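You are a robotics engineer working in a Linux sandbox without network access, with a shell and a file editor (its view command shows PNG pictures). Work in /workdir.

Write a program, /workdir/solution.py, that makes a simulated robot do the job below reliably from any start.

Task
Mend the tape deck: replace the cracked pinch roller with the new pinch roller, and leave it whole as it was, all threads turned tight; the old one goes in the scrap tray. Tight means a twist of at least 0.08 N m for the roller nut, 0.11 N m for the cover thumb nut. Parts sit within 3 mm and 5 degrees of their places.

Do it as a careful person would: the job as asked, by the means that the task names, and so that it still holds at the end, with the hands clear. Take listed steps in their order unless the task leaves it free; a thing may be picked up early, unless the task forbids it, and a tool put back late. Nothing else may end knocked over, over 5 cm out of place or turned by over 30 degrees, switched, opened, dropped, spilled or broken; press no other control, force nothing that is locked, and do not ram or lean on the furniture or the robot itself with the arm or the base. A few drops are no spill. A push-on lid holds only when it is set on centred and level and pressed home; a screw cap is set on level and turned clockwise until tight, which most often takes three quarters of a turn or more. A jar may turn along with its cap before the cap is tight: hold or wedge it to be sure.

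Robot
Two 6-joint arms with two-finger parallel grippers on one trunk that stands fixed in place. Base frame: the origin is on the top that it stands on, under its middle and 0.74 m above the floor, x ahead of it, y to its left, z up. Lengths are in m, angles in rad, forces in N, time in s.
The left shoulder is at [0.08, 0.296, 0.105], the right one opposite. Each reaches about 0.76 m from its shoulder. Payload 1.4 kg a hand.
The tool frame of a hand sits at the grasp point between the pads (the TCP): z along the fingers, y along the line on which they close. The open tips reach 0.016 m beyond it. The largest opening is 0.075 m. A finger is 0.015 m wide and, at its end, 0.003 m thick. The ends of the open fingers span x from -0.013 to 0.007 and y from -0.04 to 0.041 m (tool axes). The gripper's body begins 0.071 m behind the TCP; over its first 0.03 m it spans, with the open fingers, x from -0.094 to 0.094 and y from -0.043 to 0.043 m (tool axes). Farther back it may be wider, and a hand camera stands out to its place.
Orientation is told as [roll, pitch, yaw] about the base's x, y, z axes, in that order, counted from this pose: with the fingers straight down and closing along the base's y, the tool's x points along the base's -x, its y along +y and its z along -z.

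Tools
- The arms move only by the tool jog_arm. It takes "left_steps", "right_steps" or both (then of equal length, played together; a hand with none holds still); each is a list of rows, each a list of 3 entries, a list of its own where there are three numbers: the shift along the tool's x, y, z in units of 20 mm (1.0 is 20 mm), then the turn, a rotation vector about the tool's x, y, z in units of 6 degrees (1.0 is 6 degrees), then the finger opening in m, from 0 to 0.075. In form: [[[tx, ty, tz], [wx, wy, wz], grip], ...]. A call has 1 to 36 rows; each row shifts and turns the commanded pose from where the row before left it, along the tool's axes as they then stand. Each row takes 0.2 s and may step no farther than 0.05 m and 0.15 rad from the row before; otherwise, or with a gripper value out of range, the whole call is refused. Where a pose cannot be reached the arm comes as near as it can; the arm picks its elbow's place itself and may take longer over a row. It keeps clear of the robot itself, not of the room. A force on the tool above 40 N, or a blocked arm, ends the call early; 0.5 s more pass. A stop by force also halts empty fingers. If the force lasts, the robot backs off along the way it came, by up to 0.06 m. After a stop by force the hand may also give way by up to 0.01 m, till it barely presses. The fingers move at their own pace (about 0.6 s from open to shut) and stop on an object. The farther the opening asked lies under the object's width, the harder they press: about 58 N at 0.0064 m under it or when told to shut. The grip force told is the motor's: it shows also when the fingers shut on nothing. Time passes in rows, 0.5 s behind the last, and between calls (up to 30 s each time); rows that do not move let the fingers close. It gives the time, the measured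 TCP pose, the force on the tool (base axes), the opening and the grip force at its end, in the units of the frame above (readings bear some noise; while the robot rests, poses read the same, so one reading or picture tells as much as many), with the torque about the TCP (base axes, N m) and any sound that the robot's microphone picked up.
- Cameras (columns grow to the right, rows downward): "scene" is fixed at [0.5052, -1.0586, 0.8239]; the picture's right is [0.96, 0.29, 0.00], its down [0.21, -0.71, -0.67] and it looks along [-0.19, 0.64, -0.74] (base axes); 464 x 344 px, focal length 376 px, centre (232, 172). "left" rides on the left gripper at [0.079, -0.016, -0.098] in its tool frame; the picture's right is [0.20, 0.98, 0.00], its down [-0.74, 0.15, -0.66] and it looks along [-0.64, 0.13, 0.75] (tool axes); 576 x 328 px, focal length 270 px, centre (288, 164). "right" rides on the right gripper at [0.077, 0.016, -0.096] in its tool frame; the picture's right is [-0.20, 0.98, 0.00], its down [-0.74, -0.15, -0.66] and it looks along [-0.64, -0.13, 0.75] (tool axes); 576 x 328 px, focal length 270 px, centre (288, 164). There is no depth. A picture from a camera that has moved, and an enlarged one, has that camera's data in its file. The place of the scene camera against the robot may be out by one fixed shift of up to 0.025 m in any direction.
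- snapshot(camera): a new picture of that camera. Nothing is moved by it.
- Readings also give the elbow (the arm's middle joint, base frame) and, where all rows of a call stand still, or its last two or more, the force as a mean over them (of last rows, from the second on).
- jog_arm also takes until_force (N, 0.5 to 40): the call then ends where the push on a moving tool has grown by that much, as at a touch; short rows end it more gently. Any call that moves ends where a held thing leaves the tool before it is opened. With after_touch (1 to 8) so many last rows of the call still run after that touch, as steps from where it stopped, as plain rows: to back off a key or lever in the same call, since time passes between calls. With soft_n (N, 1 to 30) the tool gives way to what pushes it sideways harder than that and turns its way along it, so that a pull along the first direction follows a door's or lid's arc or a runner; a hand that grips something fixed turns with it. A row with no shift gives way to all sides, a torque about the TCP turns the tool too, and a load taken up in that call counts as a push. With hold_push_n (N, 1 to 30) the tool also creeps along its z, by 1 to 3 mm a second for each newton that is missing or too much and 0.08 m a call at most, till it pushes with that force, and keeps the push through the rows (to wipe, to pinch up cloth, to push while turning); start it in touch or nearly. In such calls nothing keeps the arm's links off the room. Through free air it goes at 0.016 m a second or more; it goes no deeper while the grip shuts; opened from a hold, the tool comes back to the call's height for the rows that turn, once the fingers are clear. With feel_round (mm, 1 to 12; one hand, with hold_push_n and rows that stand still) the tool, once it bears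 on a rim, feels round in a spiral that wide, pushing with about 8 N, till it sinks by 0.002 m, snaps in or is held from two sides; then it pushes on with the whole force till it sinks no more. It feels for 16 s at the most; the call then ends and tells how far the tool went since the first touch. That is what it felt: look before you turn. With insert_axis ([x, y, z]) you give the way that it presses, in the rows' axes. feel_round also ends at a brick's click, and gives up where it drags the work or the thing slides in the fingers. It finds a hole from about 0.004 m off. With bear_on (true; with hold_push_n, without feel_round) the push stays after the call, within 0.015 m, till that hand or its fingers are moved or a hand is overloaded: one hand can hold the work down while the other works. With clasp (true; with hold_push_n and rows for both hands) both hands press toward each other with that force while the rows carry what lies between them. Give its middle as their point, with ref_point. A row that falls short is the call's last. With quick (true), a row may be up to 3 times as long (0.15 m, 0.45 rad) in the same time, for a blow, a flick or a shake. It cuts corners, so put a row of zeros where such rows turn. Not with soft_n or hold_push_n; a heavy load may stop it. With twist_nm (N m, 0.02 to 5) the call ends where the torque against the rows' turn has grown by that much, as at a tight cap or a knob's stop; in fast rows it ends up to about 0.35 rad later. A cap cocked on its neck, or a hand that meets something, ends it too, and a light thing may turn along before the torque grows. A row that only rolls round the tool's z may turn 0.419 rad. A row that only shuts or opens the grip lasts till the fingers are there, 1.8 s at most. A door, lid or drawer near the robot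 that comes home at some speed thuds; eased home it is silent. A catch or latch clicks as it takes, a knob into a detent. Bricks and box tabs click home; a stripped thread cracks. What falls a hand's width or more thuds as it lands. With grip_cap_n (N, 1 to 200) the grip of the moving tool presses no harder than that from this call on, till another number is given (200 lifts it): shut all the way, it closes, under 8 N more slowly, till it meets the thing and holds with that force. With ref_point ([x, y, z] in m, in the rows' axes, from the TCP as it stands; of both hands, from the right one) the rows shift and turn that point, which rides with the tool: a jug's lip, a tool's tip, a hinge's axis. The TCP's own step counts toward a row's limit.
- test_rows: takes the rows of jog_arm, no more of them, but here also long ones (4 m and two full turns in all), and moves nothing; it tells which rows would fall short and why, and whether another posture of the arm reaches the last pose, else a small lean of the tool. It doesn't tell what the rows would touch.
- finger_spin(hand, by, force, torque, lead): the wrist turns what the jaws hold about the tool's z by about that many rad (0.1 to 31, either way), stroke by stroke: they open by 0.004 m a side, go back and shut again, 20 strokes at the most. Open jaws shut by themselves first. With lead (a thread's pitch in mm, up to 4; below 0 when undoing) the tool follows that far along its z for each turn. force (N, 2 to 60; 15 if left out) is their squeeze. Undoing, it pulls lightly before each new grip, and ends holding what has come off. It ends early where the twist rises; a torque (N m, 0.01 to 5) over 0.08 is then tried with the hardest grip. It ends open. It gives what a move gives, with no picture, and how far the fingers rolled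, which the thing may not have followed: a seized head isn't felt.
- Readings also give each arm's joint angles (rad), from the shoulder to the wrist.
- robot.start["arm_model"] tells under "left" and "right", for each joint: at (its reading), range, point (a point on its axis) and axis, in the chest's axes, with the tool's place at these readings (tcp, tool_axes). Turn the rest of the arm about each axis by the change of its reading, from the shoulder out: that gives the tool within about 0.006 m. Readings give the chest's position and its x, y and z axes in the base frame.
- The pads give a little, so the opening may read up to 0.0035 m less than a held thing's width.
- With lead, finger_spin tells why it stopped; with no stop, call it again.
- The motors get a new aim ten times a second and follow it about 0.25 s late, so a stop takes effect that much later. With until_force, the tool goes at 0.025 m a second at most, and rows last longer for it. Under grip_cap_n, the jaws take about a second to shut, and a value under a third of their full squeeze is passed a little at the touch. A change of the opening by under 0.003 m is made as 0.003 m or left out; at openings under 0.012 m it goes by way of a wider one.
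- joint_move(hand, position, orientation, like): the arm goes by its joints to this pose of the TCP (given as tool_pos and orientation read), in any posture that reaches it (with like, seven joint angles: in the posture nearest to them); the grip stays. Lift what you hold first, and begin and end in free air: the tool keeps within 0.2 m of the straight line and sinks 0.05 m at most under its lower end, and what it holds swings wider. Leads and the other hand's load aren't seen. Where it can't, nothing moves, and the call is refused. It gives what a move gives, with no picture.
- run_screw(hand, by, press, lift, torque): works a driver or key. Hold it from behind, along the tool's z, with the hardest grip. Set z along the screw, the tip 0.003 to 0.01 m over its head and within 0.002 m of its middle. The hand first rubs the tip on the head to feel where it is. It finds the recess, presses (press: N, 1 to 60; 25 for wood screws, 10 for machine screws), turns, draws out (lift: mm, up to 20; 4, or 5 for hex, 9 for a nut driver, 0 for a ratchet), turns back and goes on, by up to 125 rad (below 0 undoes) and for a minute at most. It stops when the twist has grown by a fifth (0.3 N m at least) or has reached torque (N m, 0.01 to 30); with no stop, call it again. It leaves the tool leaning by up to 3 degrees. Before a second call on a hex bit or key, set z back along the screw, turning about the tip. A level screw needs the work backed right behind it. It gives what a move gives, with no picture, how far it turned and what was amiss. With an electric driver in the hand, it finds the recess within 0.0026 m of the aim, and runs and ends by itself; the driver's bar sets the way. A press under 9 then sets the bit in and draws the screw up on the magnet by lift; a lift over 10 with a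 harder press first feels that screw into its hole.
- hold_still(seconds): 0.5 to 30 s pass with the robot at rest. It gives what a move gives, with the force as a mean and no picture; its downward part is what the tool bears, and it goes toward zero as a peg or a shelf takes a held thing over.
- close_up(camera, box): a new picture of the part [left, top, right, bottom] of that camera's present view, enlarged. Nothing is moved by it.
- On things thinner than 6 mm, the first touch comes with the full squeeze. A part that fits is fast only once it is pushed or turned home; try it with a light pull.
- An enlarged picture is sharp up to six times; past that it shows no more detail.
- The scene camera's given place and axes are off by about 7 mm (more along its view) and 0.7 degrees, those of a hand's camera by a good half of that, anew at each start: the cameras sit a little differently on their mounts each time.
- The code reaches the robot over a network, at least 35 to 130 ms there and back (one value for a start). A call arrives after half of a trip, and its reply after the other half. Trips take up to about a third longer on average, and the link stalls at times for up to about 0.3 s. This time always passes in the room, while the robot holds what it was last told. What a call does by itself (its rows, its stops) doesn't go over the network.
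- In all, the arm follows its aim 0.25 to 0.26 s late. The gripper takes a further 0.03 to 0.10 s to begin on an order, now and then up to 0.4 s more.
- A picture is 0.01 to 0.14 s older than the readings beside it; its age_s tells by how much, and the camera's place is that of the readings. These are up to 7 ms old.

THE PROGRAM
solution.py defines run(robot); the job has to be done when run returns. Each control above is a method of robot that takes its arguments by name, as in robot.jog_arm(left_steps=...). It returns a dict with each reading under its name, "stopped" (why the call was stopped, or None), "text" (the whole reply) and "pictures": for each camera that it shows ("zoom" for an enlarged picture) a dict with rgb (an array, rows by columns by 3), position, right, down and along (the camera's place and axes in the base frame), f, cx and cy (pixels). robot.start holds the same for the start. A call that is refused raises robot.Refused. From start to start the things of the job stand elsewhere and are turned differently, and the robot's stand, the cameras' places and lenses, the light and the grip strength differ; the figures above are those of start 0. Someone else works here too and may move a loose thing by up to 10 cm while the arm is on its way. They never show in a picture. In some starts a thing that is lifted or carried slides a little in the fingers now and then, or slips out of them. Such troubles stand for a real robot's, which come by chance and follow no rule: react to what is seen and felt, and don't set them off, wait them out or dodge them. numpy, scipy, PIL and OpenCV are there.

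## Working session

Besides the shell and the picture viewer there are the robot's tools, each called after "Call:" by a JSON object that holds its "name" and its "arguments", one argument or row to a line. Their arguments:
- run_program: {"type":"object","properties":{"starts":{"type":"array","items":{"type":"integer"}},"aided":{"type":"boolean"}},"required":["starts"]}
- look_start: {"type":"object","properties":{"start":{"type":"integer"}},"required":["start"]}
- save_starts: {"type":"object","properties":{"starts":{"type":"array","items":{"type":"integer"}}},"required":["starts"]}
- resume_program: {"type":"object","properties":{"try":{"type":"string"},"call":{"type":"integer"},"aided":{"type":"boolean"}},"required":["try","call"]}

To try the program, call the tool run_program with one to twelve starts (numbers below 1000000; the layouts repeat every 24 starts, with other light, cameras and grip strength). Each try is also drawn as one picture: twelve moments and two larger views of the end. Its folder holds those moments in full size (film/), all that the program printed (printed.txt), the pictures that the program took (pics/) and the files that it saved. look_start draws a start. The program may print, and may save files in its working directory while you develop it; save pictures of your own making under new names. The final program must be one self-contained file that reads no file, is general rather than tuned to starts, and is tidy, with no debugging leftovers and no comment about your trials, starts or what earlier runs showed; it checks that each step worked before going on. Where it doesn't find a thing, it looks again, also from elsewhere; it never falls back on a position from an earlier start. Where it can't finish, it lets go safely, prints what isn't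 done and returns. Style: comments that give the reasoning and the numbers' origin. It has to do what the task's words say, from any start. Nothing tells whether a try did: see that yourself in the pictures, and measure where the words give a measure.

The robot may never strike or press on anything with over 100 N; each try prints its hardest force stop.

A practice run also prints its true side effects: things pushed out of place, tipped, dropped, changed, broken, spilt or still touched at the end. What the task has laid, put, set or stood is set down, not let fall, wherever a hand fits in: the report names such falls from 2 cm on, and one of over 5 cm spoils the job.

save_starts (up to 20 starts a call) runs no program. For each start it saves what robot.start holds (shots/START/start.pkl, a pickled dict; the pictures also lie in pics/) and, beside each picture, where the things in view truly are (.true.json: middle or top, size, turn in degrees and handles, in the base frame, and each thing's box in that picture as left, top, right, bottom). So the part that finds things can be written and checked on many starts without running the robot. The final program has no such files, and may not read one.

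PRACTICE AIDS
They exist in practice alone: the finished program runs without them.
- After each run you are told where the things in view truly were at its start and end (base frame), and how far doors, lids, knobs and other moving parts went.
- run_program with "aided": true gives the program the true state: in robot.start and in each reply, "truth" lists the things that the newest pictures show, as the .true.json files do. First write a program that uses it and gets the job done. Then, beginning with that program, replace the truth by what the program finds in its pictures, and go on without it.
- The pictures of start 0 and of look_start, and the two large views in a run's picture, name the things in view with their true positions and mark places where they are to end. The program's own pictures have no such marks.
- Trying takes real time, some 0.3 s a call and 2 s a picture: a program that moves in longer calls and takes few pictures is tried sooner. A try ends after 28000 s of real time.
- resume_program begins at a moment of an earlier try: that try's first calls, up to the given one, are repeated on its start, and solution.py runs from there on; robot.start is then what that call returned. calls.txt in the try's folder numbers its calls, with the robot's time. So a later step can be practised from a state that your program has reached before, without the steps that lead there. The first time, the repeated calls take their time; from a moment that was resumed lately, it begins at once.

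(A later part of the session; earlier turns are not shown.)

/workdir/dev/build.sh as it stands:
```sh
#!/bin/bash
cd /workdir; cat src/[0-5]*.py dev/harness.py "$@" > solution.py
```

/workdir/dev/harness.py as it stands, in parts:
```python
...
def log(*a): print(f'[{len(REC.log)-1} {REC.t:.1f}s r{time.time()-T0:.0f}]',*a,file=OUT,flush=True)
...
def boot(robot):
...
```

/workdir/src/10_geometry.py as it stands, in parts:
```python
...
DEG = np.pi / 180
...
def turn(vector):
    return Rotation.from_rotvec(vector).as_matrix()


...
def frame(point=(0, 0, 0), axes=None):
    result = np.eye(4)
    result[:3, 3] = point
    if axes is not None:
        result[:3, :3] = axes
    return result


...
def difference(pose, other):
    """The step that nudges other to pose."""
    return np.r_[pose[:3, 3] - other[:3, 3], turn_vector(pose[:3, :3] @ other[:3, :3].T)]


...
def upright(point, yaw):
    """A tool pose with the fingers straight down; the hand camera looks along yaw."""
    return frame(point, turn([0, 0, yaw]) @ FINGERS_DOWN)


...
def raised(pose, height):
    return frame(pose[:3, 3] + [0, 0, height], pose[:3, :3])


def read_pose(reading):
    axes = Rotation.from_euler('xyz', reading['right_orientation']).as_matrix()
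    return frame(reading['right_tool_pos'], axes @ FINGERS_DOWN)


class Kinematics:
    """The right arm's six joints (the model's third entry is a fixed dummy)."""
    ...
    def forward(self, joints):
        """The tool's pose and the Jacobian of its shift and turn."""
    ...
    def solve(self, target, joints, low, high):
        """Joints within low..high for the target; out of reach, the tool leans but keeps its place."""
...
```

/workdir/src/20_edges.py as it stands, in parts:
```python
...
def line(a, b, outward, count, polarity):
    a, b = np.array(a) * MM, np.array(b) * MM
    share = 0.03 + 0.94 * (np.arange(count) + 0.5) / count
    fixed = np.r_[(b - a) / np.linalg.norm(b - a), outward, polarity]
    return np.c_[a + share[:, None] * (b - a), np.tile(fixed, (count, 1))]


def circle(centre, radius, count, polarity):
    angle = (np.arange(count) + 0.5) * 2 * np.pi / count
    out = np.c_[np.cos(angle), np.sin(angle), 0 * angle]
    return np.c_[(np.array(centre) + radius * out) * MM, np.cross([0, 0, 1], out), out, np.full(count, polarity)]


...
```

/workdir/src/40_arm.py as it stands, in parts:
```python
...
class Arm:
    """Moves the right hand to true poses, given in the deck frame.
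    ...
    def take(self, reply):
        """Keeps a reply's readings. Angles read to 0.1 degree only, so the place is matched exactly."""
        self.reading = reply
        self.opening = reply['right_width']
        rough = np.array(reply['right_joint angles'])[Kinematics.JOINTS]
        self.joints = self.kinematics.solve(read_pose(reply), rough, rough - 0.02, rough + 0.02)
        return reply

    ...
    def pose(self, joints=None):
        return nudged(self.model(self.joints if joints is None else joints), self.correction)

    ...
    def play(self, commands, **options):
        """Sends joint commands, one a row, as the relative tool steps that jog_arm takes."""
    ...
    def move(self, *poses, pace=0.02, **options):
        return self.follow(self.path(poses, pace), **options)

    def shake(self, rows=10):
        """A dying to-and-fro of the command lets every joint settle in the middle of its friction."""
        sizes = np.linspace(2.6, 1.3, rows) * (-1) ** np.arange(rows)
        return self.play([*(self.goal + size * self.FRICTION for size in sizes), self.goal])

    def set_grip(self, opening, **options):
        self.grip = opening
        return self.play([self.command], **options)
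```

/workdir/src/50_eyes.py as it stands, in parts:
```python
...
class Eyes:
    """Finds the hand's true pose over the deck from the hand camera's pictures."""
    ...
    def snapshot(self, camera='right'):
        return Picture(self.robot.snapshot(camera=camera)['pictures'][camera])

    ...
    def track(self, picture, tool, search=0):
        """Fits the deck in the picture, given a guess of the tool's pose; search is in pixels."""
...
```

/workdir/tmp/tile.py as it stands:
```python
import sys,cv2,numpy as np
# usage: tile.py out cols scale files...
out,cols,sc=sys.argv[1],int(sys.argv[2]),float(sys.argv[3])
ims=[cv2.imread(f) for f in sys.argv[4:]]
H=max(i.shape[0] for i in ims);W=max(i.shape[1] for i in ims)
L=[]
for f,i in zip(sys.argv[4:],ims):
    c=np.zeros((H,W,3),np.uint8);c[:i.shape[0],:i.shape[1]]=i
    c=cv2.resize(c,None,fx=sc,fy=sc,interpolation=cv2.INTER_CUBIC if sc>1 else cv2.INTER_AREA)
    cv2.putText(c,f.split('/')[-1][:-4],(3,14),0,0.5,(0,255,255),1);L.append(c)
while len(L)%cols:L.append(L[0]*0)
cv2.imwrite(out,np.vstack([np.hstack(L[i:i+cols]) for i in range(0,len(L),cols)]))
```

View /workdir/tmp/m.png

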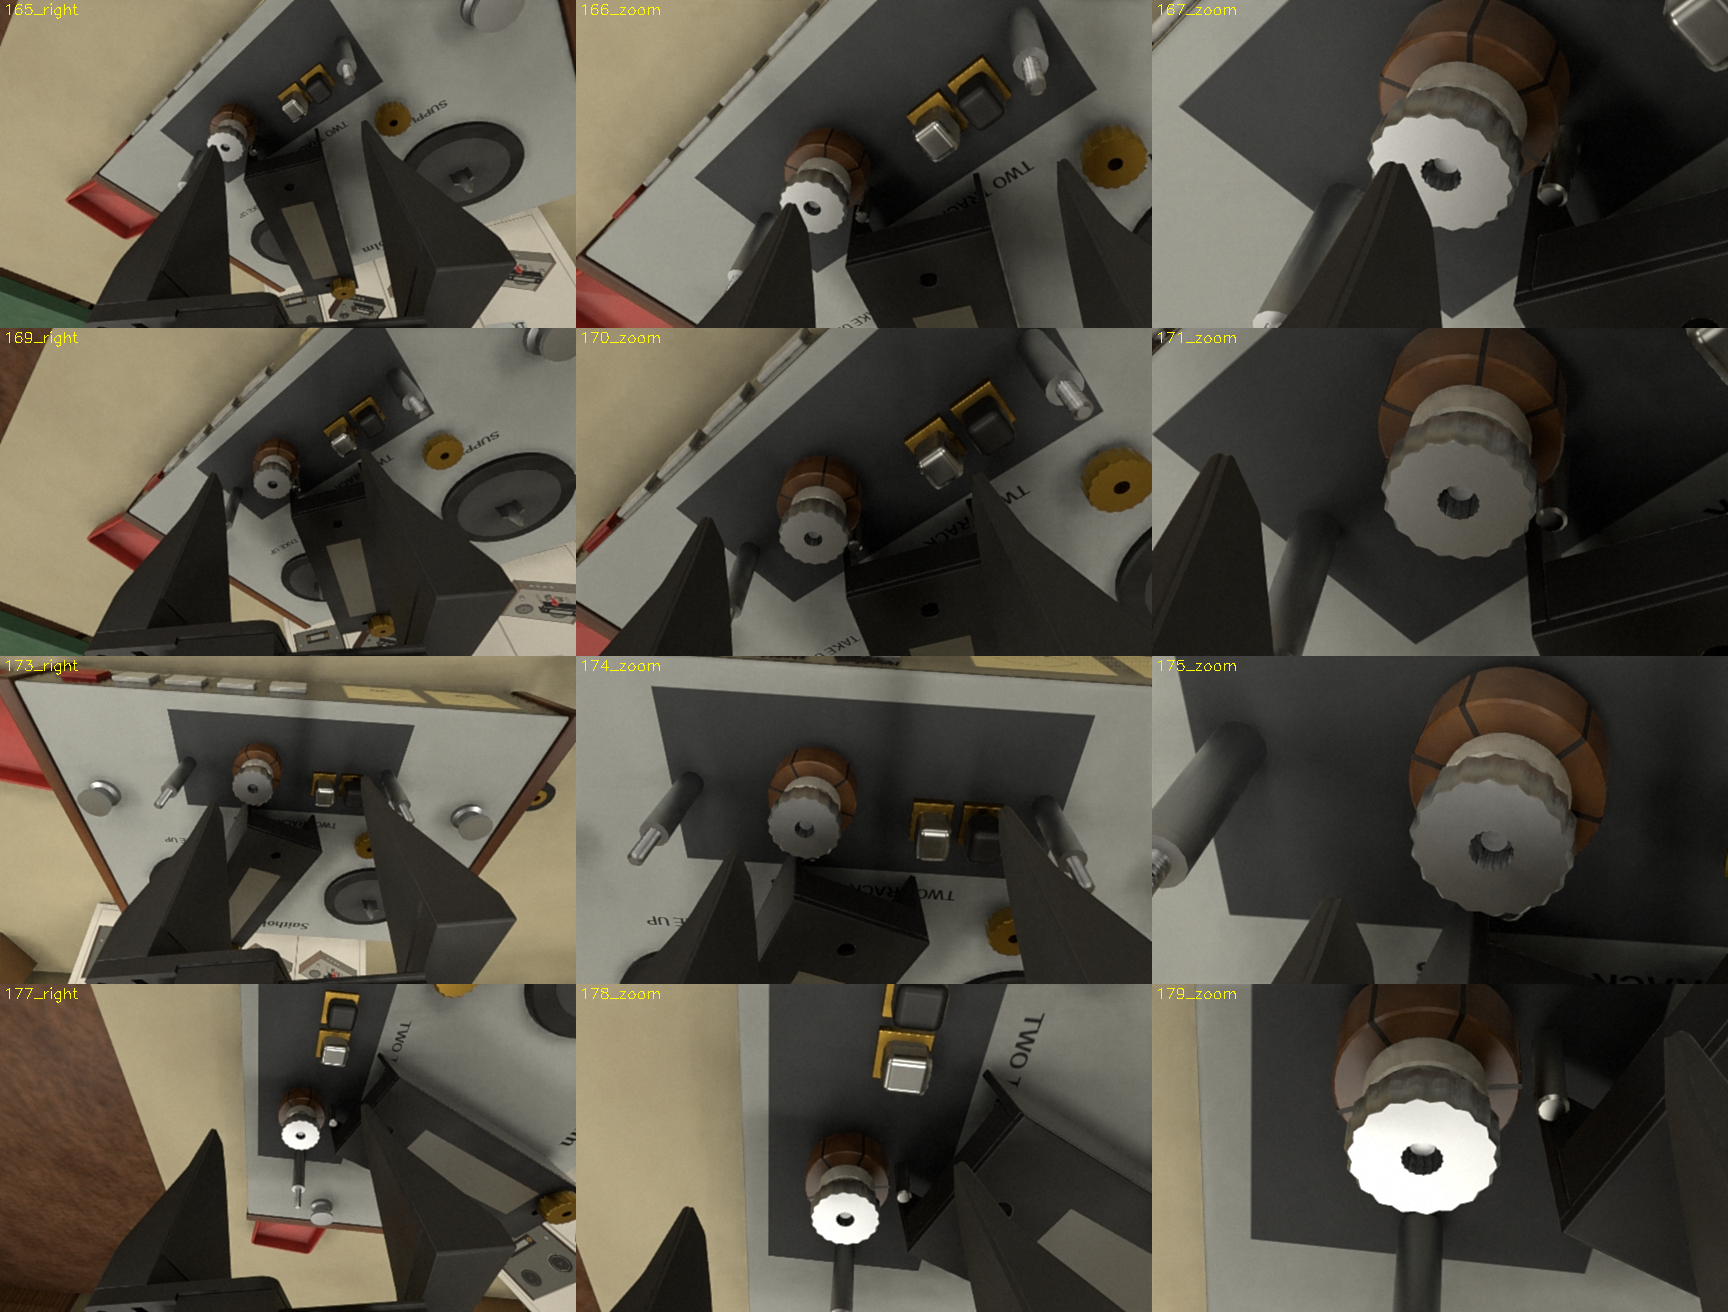

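```bash
cd /workdir
python3 - <<'E'
import pickle,json
L=pickle.load(open('runs/010_start1/log.pkl','rb'))
seen={}
for n,k,r in L:
    for t in r.get('truth',[]): seen[t['name']]=t
for t in seen.values(): print({a:b for a,b in t.items() if a!='box'})
print(L[107][2]['text'][:900])
E
P=runs/010_start1/pics; python3 tmp/tile.py tmp/m.png 2 1.3 $P/184_zoom.png $P/188_zoom.png $P/195_zoom.png $P/200_zoom.png
```

```text
{'name': 'new pinch roller', 'centre': [0.157, -0.18, 0.007], 'size': [0.032, 0.03, 0.013], 'yaw': -26.0, 'tilt': 0, 'foot_top_z': [0.0, 0.013]}
{'name': 'head cover', 'centre': [0.398, -0.33, 0.092], 'size': [0.172, 0.056, 0.041], 'yaw': 21.0, 'tilt': 7, 'foot_top_z': [0.068, 0.115]}
{'name': 'cover thumb nut', 'centre': [0.453, -0.292, 0.117], 'size': [0.023, 0.022, 0.013], 'yaw': 29.0, 'tilt': 7, 'foot_top_z': [0.109, 0.125]}
{'name': 'deck scrap', 'top': [0.493, -0.567, 0.004], 'size': [0.122, 0.092], 'yaw': -54.0}
{'name': 'tape deck', 'centre': [0.361, -0.318, 0.062], 'size': [0.364, 0.274, 0.123], 'yaw': -45.0, 'tilt': 0, 'foot_top_z': [0.0, 0.123]}
{'name': 'scrap tray', 'centre': [0.493, -0.567, 0.013], 'size': [0.13, 0.1, 0.025], 'yaw': -54.0, 'tilt': 0, 'foot_top_z': [0.0, 0.025]}
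{'name': 'leaflet', 'centre': [0.633, -0.158, 0.133], 'size': [0.42, 0.193, 0.265], 'yaw': -51.0, 'tilt': 0, 'foot_top_z': [0.0, 0.265]}
{'name': 'nylon spacer', 'centre': [0.31, -0.397, 0.09], 'size': [0.021, 0.021, 0.007], 'yaw': -45.0, 'tilt': 0, 'foot_top_z': [0.086, 0.093]}
{'name': 'roller nut', 'centre': [0.31, -0.397, 0.099], 'size': [0.024, 0.023, 0.011], 'yaw': -45.0, 'tilt': 0, 'foot_top_z': [0.093, 0.104]}
{'name': 'cracked pinch roller', 'centre': [0.31, -0.397, 0.08], 'size': [0.032, 0.03, 0.013], 'yaw': -45.0, 'tilt': 0, 'foot_top_z': [0.073, 0.086]}
time: 232.6
left_tool_pos: [0.2993, 0.2415, 0.127]
left_orientation: [-0.01, 0.003, -0.011]
left_ft_force: [0.9, -0.3, 0.8]
left_moment: [-0.01, -0.01, 0.02]
left_width: 0.075
left_grip_force: 0.1
left_joint angles: [0.199, 0.066, 0.0, 1.751, 1.328, 1.56, 0.188]
left_elbow: [0.097, 0.293, 0.3679]
right_tool_pos: [0.3334, -0.4472, 0.1404]
right_orientation: [0.089, 0.113, 1.424]
right_ft_force: [0.0, -0.8, -0.3]
right_moment: [-0.01, 0.03, 0.05]
right_width: 0.0201
right_grip_force: 0.1
right_joint angles: [-0.286, 0.164, 0.0, 1.614, 1.436, 1.695, -1.702]
right_elbow: [0.1199, -0.3179, 0.366]
right joints allow a turn about the tool's z of: [3.84, -0.349]
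chest position: [0.0001, 0.0002, 0.105]
chest axes: [[1.0, 0.0, 0.0], [0.0, 1.0, 0.0], [0.0, 0.0, 1.0]]
stopped in row 11 (right hand): the held thing left the tool; the commanded pose is now the measured one
```

View /workdir/tmp/m.png

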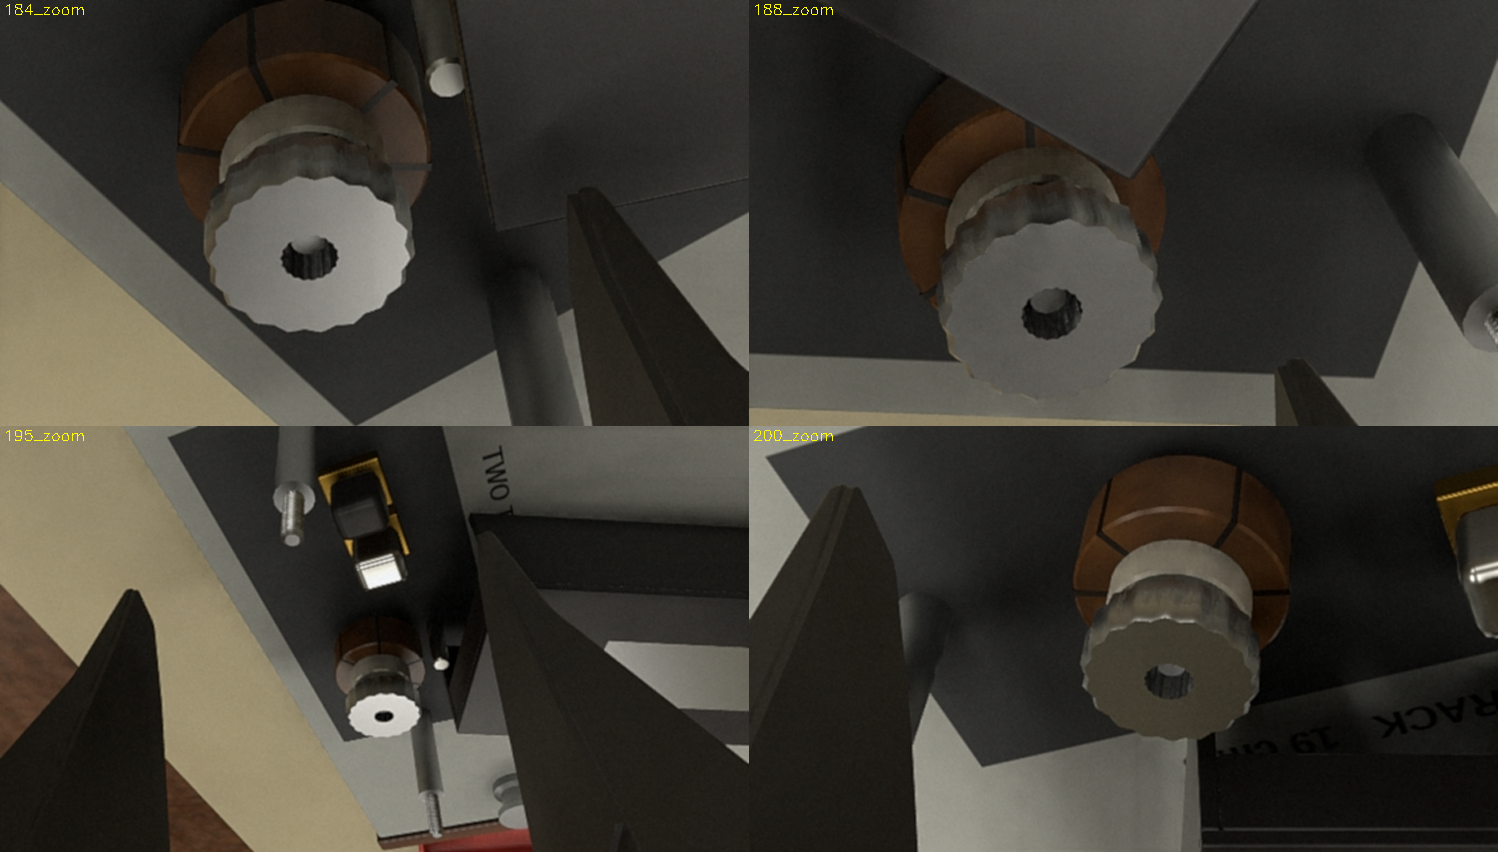

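```bash
cd /workdir; cat > tmp/lib.py <<'E'
import glob,pickle,sys,time
for f in sorted(glob.glob('/workdir/src/[0-9]*.py')): exec(compile(open(f).read(),f,'exec'))
np.set_printoptions(precision=2, suppress=True, linewidth=200)
def loadstate(f,robot=None):
    d=pickle.load(open(f,'rb'));arm=Arm.__new__(Arm);arm.__dict__.update(d['arm']);arm.robot=robot;arm.kinematics=Kinematics.__new__(Kinematics);arm.kinematics.__dict__.update(d['kin'])
    eyes=Eyes.__new__(Eyes);eyes.__dict__.update(d['eyes']);eyes.robot=robot;eyes.arm=arm;return arm,eyes,d
def load(run): return pickle.load(open(f'/workdir/runs/{run}/log.pkl','rb'))
E
cat > tmp/stiff.py <<'E'
exec(open('/workdir/tmp/lib.py').read())
for run,last in(('010_start1',106),('010_start2',129)):
    L=load(run);K=Kinematics(L[0][2]);cmd=read_pose(L[0][2]);D=[];T=[];PR=[]
    def jo(r):
        rough=np.array(r['right_joint angles'])[Kinematics.JOINTS];return K.solve(read_pose(r),rough,rough-.02,rough+.02)
    for n,k,r in L[1:last+1]:
        if n!='jog_arm':continue
        for s,w,g in k['right_steps']: cmd=cmd@frame(np.array(s)*.02,turn(np.array(w)*6*DEG))
        q=jo(r);c=K.solve(cmd,q,q-.3,q+.3);J=K.forward(q)[1]
        D.append(c-q);T.append(J.T@np.r_[r['right_ft_force'],r['right_moment']])
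    D=np.array(D);T=np.array(T)
    for i in range(6):
        A=np.c_[D[:,i],np.ones(len(D))];x=np.linalg.lstsq(A,T[:,i],rcond=None)[0];res=T[:,i]-A@x
        print(run,i,'K %.1f off %.3f res %.3f  d sd %.1f max %.1f mrad, tau sd %.2f'%(x[0],x[1],res.std(),D[:,i].std()*1e3,np.abs(D[:,i]).max()*1e3,T[:,i].std()))
    if run=='010_start1':
        for j in (12,13,14,15,-5,-4,-3,-2,-1):print((D[j]*1e3).round(0),T[j])
E
python3 tmp/stiff.py
```

```text
010_start1 0 K 7.1 off -0.027 res 0.205  d sd 3.3 max 8.3 mrad, tau sd 0.21
010_start1 1 K -10.1 off -0.053 res 0.300  d sd 8.0 max 19.8 mrad, tau sd 0.31
010_start1 2 K -47.2 off -0.079 res 0.314  d sd 9.1 max 23.9 mrad, tau sd 0.53
010_start1 3 K 3.5 off -0.105 res 0.204  d sd 8.8 max 20.2 mrad, tau sd 0.21
010_start1 4 K -2.6 off -0.020 res 0.103  d sd 6.6 max 19.7 mrad, tau sd 0.10
010_start1 5 K -1.0 off -0.001 res 0.044  d sd 13.7 max 26.7 mrad, tau sd 0.05
[ 5.  5.  6. -0.  1. 20.] [-0.17  0.06  0.09  0.01  0.15  0.03]
[ 4.  4.  6. -5.  1. 14.] [-0.18 -0.18 -0.06  0.28  0.12 -0.04]
[ -1.  -3. -18.  14.  -9. -17.] [-0.15  0.55  1.21  0.09 -0.19  0.08]
[ -0.  -4.  10. -11.  -8.  -4.] [ 0.23 -0.08 -0.36 -0.17 -0.08 -0.06]
[-6. -4.  0. -5.  2. -0.] [ 0.13  0.04 -0.01 -0.14 -0.01  0.  ]
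[ -8. -20.  -3.   5. -20. -26.] [-0.47  0.12 -0.01 -0.14  0.24  0.02]
[ -8. -19.  15. -16. -14. -16.] [-0.05 -0.18 -0.72 -0.48  0.14 -0.08]
[-5. -3.  2. -7. -1.  7.] [ 0.12 -0.16 -0.39 -0.21 -0.11  0.02]
[-5. -2.  1. -7. -1.  0.] [-0.24 -0.2  -0.07  0.08  0.15 -0.04]
010_start2 0 K -1.9 off -0.031 res 0.215  d sd 5.5 max 23.7 mrad, tau sd 0.22
010_start2 1 K -4.0 off 0.008 res 0.320  d sd 9.4 max 31.7 mrad, tau sd 0.32
010_start2 2 K -45.3 off 0.259 res 0.280  d sd 10.6 max 25.1 mrad, tau sd 0.55
010_start2 3 K 9.4 off -0.119 res 0.186  d sd 8.2 max 16.9 mrad, tau sd 0.20
010_start2 4 K -8.2 off 0.015 res 0.106  d sd 6.9 max 27.9 mrad, tau sd 0.12
010_start2 5 K -1.6 off 0.016 res 0.052  d sd 14.6 max 38.6 mrad, tau sd 0.06
```

```bash
cd /workdir; cat > dev/e7.py <<'E'
def main(robot):
    arm,eyes=boot(robot);rows=[]
    def note(tag):
        r=arm.take(robot.hold_still(seconds=2));J=arm.kinematics.forward(arm.joints)[1]
        rows.append((tag,arm.command.copy(),arm.joints.copy(),np.r_[r['right_ft_force'],r['right_moment']],J))
    arm.move(upright((0,.09,.15),30*DEG))
    for name,p,yaw in(('A',(-.07,0,.150),30),('B',(.07,0,.150),30),('L',(.12,-.015,.11),100)):
        arm.move(raised(arm.pose(arm.goal),.15-arm.pose(arm.goal)[2,3]),upright((*p[:2],.15),yaw*DEG),upright(p,yaw*DEG))
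        g=arm.goal.copy()
        for sg in ([1,1,1,1,1,1],[-1,-1,-1,-1,-1,-1],[1,-1,1,-1,1,-1],[-1,1,-1,1,-1,1]):
            sg=np.array(sg);amp=np.array([.04,.04,.035,.035,.04,.06])
            arm.play([g-sg*amp*.7,g-sg*amp,g-sg*amp]+[g+sg*amp*t for t in np.linspace(-.7,.6,8)]);note(name+' ramp')
        arm.play([g]);arm.shake();note(name+' shake')
    arm.set_grip(0,grip_cap_n=20)
    for dz in (.088,.08,.074,.066,.058,.066,.074,.08,.09):
        arm.move(upright((.12,-.015,dz),100*DEG),pace=.003);arm.shake(6);note('press %.3f'%dz)
    arm.move(upright((.12,-.015,.13),100*DEG))
    pickle.dump(rows,open('rows.pkl','wb'))
E
dev/build.sh dev/e7.py
```

```text
(no output)
```

Call:
{"name": "run_program", "arguments": {
  "starts": [1,2,3,4]
}}

```text
start 1: the program ran to its end; ended at 193 s after 80 calls; force stops 0; side effects: none; picture: runs/011_start1/film.png
truly, at the start (base frame, m): new pinch roller middle [0.157, -0.18, 0.007], turned -26.0 degrees; head cover middle [0.298, -0.38, 0.09], turned -45.0 degrees; cover thumb nut middle [0.249, -0.331, 0.116], turned -45.0 degrees; cover thumb nut middle [0.348, -0.43, 0.116], turned -45.0 degrees; deck scrap top [0.493, -0.567, 0.004], turned -54.0 degrees; tape deck middle [0.361, -0.318, 0.062], turned -45.0 degrees; scrap tray middle [0.493, -0.567, 0.013], turned -54.0 degrees
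truly, at the end (base frame, m): new pinch roller middle [0.157, -0.18, 0.007], turned -26.0 degrees; head cover middle [0.298, -0.38, 0.09], turned -45.0 degrees; cover thumb nut middle [0.249, -0.331, 0.116], turned -45.0 degrees; cover thumb nut middle [0.348, -0.43, 0.116], turned -45.0 degrees; deck scrap top [0.493, -0.567, 0.004], turned -54.0 degrees; tape deck middle [0.361, -0.318, 0.062], turned -45.0 degrees; scrap tray middle [0.493, -0.567, 0.013], turned -54.0 degrees; leaflet middle [0.633, -0.158, 0.133], turned -51.0 degrees

start 2: the program ran to its end; ended at 188 s after 80 calls; force stops 0; side effects: none; picture: runs/011_start2/film.png
truly, at the start (base frame, m): new pinch roller middle [0.159, -0.162, 0.007], turned -79.0 degrees; head cover middle [0.298, -0.381, 0.09], turned -45.0 degrees; cover thumb nut middle [0.249, -0.331, 0.116], turned -45.0 degrees; cover thumb nut middle [0.348, -0.43, 0.117], turned -29.0 degrees; deck scrap top [0.488, -0.604, 0.004], turned -54.0 degrees; tape deck middle [0.361, -0.318, 0.062], turned -45.0 degrees; scrap tray middle [0.488, -0.604, 0.013], turned -54.0 degrees; leaflet middle [0.557, -0.086, 0.133], turned -52.0 degrees
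truly, at the end (base frame, m): new pinch roller middle [0.159, -0.162, 0.007], turned -79.0 degrees; head cover middle [0.298, -0.381, 0.09], turned -45.0 degrees; cover thumb nut middle [0.249, -0.331, 0.116], turned -45.0 degrees; cover thumb nut middle [0.348, -0.43, 0.117], turned -30.0 degrees; deck scrap top [0.488, -0.604, 0.004], turned -54.0 degrees; tape deck middle [0.361, -0.318, 0.062], turned -45.0 degrees; scrap tray middle [0.488, -0.604, 0.013], turned -54.0 degrees; leaflet middle [0.557, -0.086, 0.133], turned -52.0 degrees

start 3: the program ran to its end; ended at 188 s after 80 calls; force stops 0; side effects: none; picture: runs/011_start3/film.png
truly, at the start (base frame, m): new pinch roller middle [0.228, -0.086, 0.007], turned -89.0 degrees; head cover middle [0.297, -0.382, 0.09], turned -46.0 degrees; cover thumb nut middle [0.248, -0.332, 0.116], turned -46.0 degrees; cover thumb nut middle [0.346, -0.432, 0.117], turned 15.0 degrees; deck scrap top [0.586, -0.521, 0.004], turned -68.0 degrees; tape deck middle [0.36, -0.321, 0.062], turned -46.0 degrees; scrap tray middle [0.586, -0.521, 0.013], turned -68.0 degrees
truly, at the end (base frame, m): new pinch roller middle [0.228, -0.086, 0.007], turned -89.0 degrees; head cover middle [0.297, -0.382, 0.09], turned -46.0 degrees; cover thumb nut middle [0.248, -0.332, 0.116], turned -46.0 degrees; cover thumb nut middle [0.346, -0.432, 0.117], turned 9.0 degrees; deck scrap top [0.586, -0.521, 0.004], turned -68.0 degrees; tape deck middle [0.36, -0.321, 0.062], turned -46.0 degrees; scrap tray middle [0.586, -0.521, 0.013], turned -68.0 degrees; leaflet middle [0.652, -0.186, 0.133], turned -40.0 degrees

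start 4: the program ran to its end; ended at 187 s after 80 calls; force stops 0; side effects: none; picture: runs/011_start4/film.png
truly, at the start (base frame, m): new pinch roller middle [0.172, -0.109, 0.007], turned -103.0 degrees; head cover middle [0.297, -0.382, 0.09], turned -46.0 degrees; cover thumb nut middle [0.248, -0.332, 0.116], turned -46.0 degrees; cover thumb nut middle [0.346, -0.432, 0.117], turned 72.0 degrees; deck scrap top [0.571, -0.492, 0.004], turned -47.0 degrees; tape deck middle [0.36, -0.321, 0.062], turned -46.0 degrees; scrap tray middle [0.571, -0.492, 0.013], turned -47.0 degrees
truly, at the end (base frame, m): head cover middle [0.297, -0.382, 0.09], turned -46.0 degrees; cover thumb nut middle [0.248, -0.332, 0.116], turned -45.0 degrees; cover thumb nut middle [0.346, -0.432, 0.117], turned 69.0 degrees; deck scrap top [0.571, -0.492, 0.004], turned -47.0 degrees; tape deck middle [0.36, -0.321, 0.062], turned -46.0 degrees; scrap tray middle [0.571, -0.492, 0.013], turned -47.0 degrees; leaflet middle [0.558, -0.144, 0.133], turned -45.0 degrees
```

```bash
cd /workdir; cat > tmp/s2.py <<'E'
exec(open('/workdir/tmp/lib.py').read())
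for s in (1,2,3):
    R=pickle.load(open(f'runs/011_start{s}/rows.pkl','rb'));print('start',s)
    for tag,c,q,W,J in R:
        if s==1 or 'B' in tag or 'press' in tag and s==2: print('%-12s'%tag,((c-q)*1e3).round(0),-J.T@W,W[:3].round(1))
E
python3 tmp/s2.py; tail -qn1 runs/011*/trace.txt | cut -c1-40
```

```text
start 1
A ramp       [ 9. 11. 13.  7. 11. 12.] [ 0.14  0.2   0.11 -0.12 -0.06  0.02] [-0.5 -0.6  0.9]
A ramp       [-10. -11. -18. -12. -12.  -9.] [-0.06 -0.26 -0.56 -0.2   0.04 -0.04] [-0.9  0.6 -1.5]
A ramp       [  7. -18.  18. -13.  10. -11.] [ 0.16  0.03  0.4   0.25 -0.06  0.01] [ 1.2 -0.9  0.7]
A ramp       [-10.  12. -16.   8. -13.  11.] [-0.23 -0.11 -0.58 -0.33  0.12  0.02] [-1.5  1.2 -1.1]
A shake      [-4. -0.  3. -4. -2. -2.] [-0.03 -0.08 -0.2  -0.11  0.08 -0.02] [-0.4  0.3 -0.4]
B ramp       [ 8. 17. 13. 10. 10. 12.] [0.01 0.24 0.38 0.18 0.01 0.05] [ 0.8 -0.5  0.9]
B ramp       [ -9. -20. -15. -10. -12. -12.] [-0.12  0.07  0.15  0.07  0.05 -0.04] [0.6 0.2 0.4]
B ramp       [  9. -26.  19. -16.  14. -10.] [ 0.02  0.19  0.81  0.64 -0.02  0.02] [ 2.7 -1.2  1.1]
B ramp       [ -5.  17. -17.  11. -11.   7.] [-0.21 -0.28 -0.67 -0.42  0.1  -0.01] [-1.7  1.4 -1.3]
B shake      [ 1. -2. -2. -1. -0.  4.] [-0.1   0.11  0.3   0.21  0.07 -0.01] [ 1.  -0.1  0.5]
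L ramp       [  9.  52.  43. -17. -28.  20.] [ 0.46  3.91  3.29 -0.1  -0.59  0.13] [ 2.3 -2.6 13.6]
L ramp       [ -7.  10.   1. -56. -26. -18.] [-0.39  0.62 -0.08 -0.66  0.15 -0.09] [-1.3  2.   2.2]
L ramp       [ 11.   8.  37. -54. -19. -10.] [ 0.36  2.34  2.01 -0.04 -0.47  0.1 ] [ 1.4 -1.9  8.2]
L ramp       [-10.  45.  14. -22. -42.  11.] [-0.15  2.47  1.17 -0.92 -0.2  -0.06] [-1.5  1.3  8.2]
L shake      [  0.  27.  25. -38. -30.   3.] [ 0.21  2.56  2.05 -0.14 -0.44  0.07] [ 1.2 -1.3  8.8]
press 0.088  [ 0.  3. -5. -1. -3. -0.] [ 0.24 -0.07  0.02  0.06 -0.11 -0.  ] [ 0.  -0.7 -0.2]
press 0.080  [ -0.   9.   8. -15.  -6.  -3.] [-0.04  1.03  0.89  0.09 -0.15  0.07] [ 0.7 -0.4  3.1]
press 0.074  [ -4.  16.  19. -29. -13.  -4.] [-0.37  2.15  1.67  0.01 -0.13  0.04] [1.1 0.5 6.5]
press 0.066  [ -4.  35.  23. -37. -14.  -4.] [-0.58  2.98  2.11 -0.18 -0.08 -0.01] [0.8 1.4 9.1]
press 0.058  [ -6.  50.  32. -52. -18.  -3.] [-0.65  4.34  3.11 -0.21 -0.19 -0.02] [ 1.   1.6 13.2]
press 0.066  [ -3.  43.  12. -26. -12.  -4.] [-0.2   2.65  1.37 -0.61 -0.16 -0.06] [-1.5  1.4  8.1]
press 0.074  [-0. 29.  2. -8. -8. -2.] [-0.1   1.03  0.21 -0.54 -0.03 -0.07] [-1.7  1.2  3.2]
press 0.080  [ -1.  14.  -1.   5. -10.  -0.] [ 0.34  0.63  0.05 -0.39 -0.19 -0.07] [-1.7 -0.1  1.9]
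press 0.090  [ 2. -3. -7.  1. -3.  1.] [-0.03  0.09  0.21  0.12  0.04 -0.01] [ 0.6 -0.1  0.3]
start 2
B ramp       [ 6. 20. 10. 11.  9. 12.] [ 0.2   0.04  0.1   0.06 -0.1   0.06] [ 0.  -0.8  0.2]
B ramp       [ -4. -18. -20.  -7.  -9.  -9.] [ 0.   -0.21 -0.17  0.01 -0.05 -0.03] [ 0.   0.1 -0.7]
B ramp       [  6. -21.  10.  -9.   9. -14.] [-0.06 -0.09  0.54  0.6   0.03 -0.01] [ 2.4 -0.8  0.1]
B ramp       [ -5.  18. -20.  12. -11.  15.] [-0.14 -0.37 -0.85 -0.52 -0.01  0.04] [-2.2  1.3 -1.7]
B shake      [ 1.  1. -7.  1.  0.  1.] [-0.06  0.12  0.03 -0.08  0.04 -0.06] [-0.1  0.4  0.4]
press 0.088  [ 1.  5. -7.  0. -2.  4.] [-0.28  0.1   0.36  0.25  0.13  0.06] [1.3 0.1 0.3]
press 0.080  [ 1. 12.  7. -9. -8.  5.] [-0.39  1.4   1.37  0.31  0.04  0.06] [1.6 0.3 4.1]
press 0.074  [ -0.  22.  16. -21. -11.   1.] [-0.1   1.96  1.48  0.03 -0.09  0.01] [0.2 0.2 5.8]
press 0.066  [ -4.  34.  26. -36. -20.   0.] [-0.18  3.37  2.26 -0.27 -0.22 -0.02] [-0.7  0.9 10.2]
press 0.058  [ -5.  50.  35. -49. -22.  -3.] [-0.4   4.45  3.08 -0.27 -0.2   0.02] [-0.5  1.4 13.5]
press 0.066  [ -4.  41.  17. -26. -19.  -3.] [ 0.02  3.28  1.93 -0.48 -0.29 -0.03] [-1.9  0.9  9.9]
press 0.074  [ -0.  29.   5. -10. -12.   3.] [-0.27  1.62  1.04 -0.16  0.03 -0.07] [-0.2  1.1  4.9]
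press 0.080  [ 0. 16.  3. -4. -6.  5.] [ 0.21  0.67  0.15 -0.31 -0.11 -0.07] [-1.4  0.2  2. ]
press 0.090  [ 3. -1. -1. -5.  0.  6.] [-0.08 -0.05 -0.38 -0.33  0.08 -0.07] [-1.1  0.9 -0.1]
start 3
B ramp       [ 4. 13. 12. 11.  9.  8.] [ 0.1   0.33  0.36  0.08 -0.03  0.04] [ 0.4 -0.6  1.2]
B ramp       [ -9. -25. -12. -11. -13.  -6.] [-0.24 -0.16 -0.12 -0.    0.12 -0.07] [ 0.3  0.8 -0.5]
B ramp       [  5. -26.  11.  -5.   9.  -8.] [ 0.05 -0.06  0.48  0.53 -0.01  0.01] [ 2.  -1.   0.1]
B ramp       [ -7.  13. -16.  12. -11.   7.] [ 0.03 -0.26 -0.86 -0.64 -0.05 -0.  ] [-2.7  1.1 -1.3]
B shake      [-0. -3.  1.  1. -1.  0.] [ 0.11 -0.21 -0.26 -0.08 -0.04  0.01] [-0.6 -0.1 -0.8]
[14 21.7s r27] look 0.950207468879668 22
[14 21.2s r27] look 0.966804979253112 23
[14 21.0s r27] look 0.9392523364485982 2
[14 20.7s r26] look 0.9545454545454546 1
```

```bash
cd /workdir
cat > dev/e8.py <<'E'
def main(robot):
    arm,eyes=boot(robot);rows=[];rng=np.random.default_rng(1)
    arm.move(upright((0,.09,.15),30*DEG))
    for name,p,yaw in(('A',(-.07,0,.150),30),('B',(.07,0,.150),30)):
        arm.move(upright(p,yaw*DEG));arm.shake();g=arm.goal.copy()
        for i in range(40):
            q=arm.joints.copy();sg=np.where(np.abs(q-g)>.004,np.sign(g-q),rng.choice([-1,1],6))
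            A=sg*rng.uniform(1,2.3,6)*arm.FRICTION
            if i%2: A[:3]=0
            arm.play([q,q+A,q])
            seen=None
            if i<16:
                f=eyes.track(eyes.snapshot(),arm.pose());seen=(f.tool,arm.pose(),f.share)
            rows.append((name,A,q,arm.joints.copy(),seen))
        arm.goal=arm.joints
    pickle.dump(rows,open('rows.pkl','wb'))
E
dev/build.sh dev/e8.py
```

```text
(no output)
```

Call:
{"name": "run_program", "arguments": {
  "starts": [1,3]
}}

```text
start 1: the program ran to its end; ended at 141 s after 131 calls; force stops 0; side effects: none; picture: runs/012_start1/film.png
truly, at the start (base frame, m): new pinch roller middle [0.157, -0.18, 0.007], turned -26.0 degrees; head cover middle [0.298, -0.38, 0.09], turned -45.0 degrees; cover thumb nut middle [0.249, -0.331, 0.116], turned -45.0 degrees; cover thumb nut middle [0.348, -0.43, 0.116], turned -45.0 degrees; deck scrap top [0.493, -0.567, 0.004], turned -54.0 degrees; tape deck middle [0.361, -0.318, 0.062], turned -45.0 degrees; scrap tray middle [0.493, -0.567, 0.013], turned -54.0 degrees
truly, at the end (base frame, m): head cover middle [0.298, -0.38, 0.09], turned -45.0 degrees; cover thumb nut middle [0.249, -0.331, 0.116], turned -45.0 degrees; cover thumb nut middle [0.348, -0.43, 0.116], turned -45.0 degrees; deck scrap top [0.493, -0.567, 0.004], turned -54.0 degrees; tape deck middle [0.361, -0.318, 0.062], turned -45.0 degrees; scrap tray middle [0.493, -0.567, 0.013], turned -54.0 degrees; leaflet middle [0.633, -0.158, 0.133], turned -51.0 degrees

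start 3: the program ran to its end; ended at 134 s after 131 calls; force stops 0; side effects: none; picture: runs/012_start3/film.png
truly, at the start (base frame, m): new pinch roller middle [0.228, -0.086, 0.007], turned -89.0 degrees; head cover middle [0.297, -0.382, 0.09], turned -46.0 degrees; cover thumb nut middle [0.248, -0.332, 0.116], turned -46.0 degrees; cover thumb nut middle [0.346, -0.432, 0.117], turned 15.0 degrees; deck scrap top [0.586, -0.521, 0.004], turned -68.0 degrees; tape deck middle [0.36, -0.321, 0.062], turned -46.0 degrees; scrap tray middle [0.586, -0.521, 0.013], turned -68.0 degrees
truly, at the end (base frame, m): head cover middle [0.297, -0.382, 0.09], turned -46.0 degrees; cover thumb nut middle [0.248, -0.332, 0.116], turned -46.0 degrees; cover thumb nut middle [0.346, -0.432, 0.117], turned 15.0 degrees; deck scrap top [0.586, -0.521, 0.004], turned -68.0 degrees; tape deck middle [0.36, -0.321, 0.062], turned -46.0 degrees; scrap tray middle [0.586, -0.521, 0.013], turned -68.0 degrees; leaflet middle [0.652, -0.186, 0.133], turned -40.0 degrees
```

```bash
cd /workdir; cat > tmp/s3.py <<'E'
exec(open('/workdir/tmp/lib.py').read())
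im=np.full((1000,1500,3),255,np.uint8)
for s,col in ((1,0),(3,1)):
    R=pickle.load(open(f'runs/012_start{s}/rows.pkl','rb'))
    for name,A,q0,q1,seen in R:
        for j in range(6):
            ox,oy=250+500*(j%3),250+500*(j//3)
            c=[[(255,0,0),(0,0,255)],[(0,160,0),(0,140,255)]][col][name=='B']
            cv2.circle(im,(int(ox+A[j]*6000),int(oy-(q1-q0)[j]*12000)),3,c,-1)
    for nm in 'AB':
        D=np.array([difference(*x[4][:2])*1e3 for x in R if x[4] and x[0]==nm]);print(s,nm,'seen-model sd',D.std(0),'steps',np.abs(np.diff(D[:,:3],axis=0)).max(0))
for j in range(6):
    ox,oy=250+500*(j%3),250+500*(j//3)
    for k in range(-4,5):
        cv2.line(im,(ox+60*k,oy-240),(ox+60*k,oy+240),(200,200,200) if k else (0,0,0));cv2.line(im,(ox-240,oy+60*k),(ox+240,oy+60*k),(200,200,200) if k else (0,0,0))
    cv2.putText(im,'J%d  x:10mrad y:5mrad'%j,(ox-230,oy-220),0,.6,(0,0,0))
cv2.imwrite('tmp/m.png',im)
E
python3 tmp/s3.py
```

```text
1 A seen-model sd [0.11 0.14 0.06 0.71 0.81 1.32] steps [0.33 0.2  0.24]
1 B seen-model sd [0.13 0.2  0.05 0.44 0.31 1.07] steps [0.27 0.4  0.11]
3 A seen-model sd [0.13 0.23 0.11 0.59 0.66 1.48] steps [0.39 0.46 0.31]
3 B seen-model sd [0.2  0.29 0.05 0.67 0.78 0.99] steps [0.36 0.44 0.12]
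```

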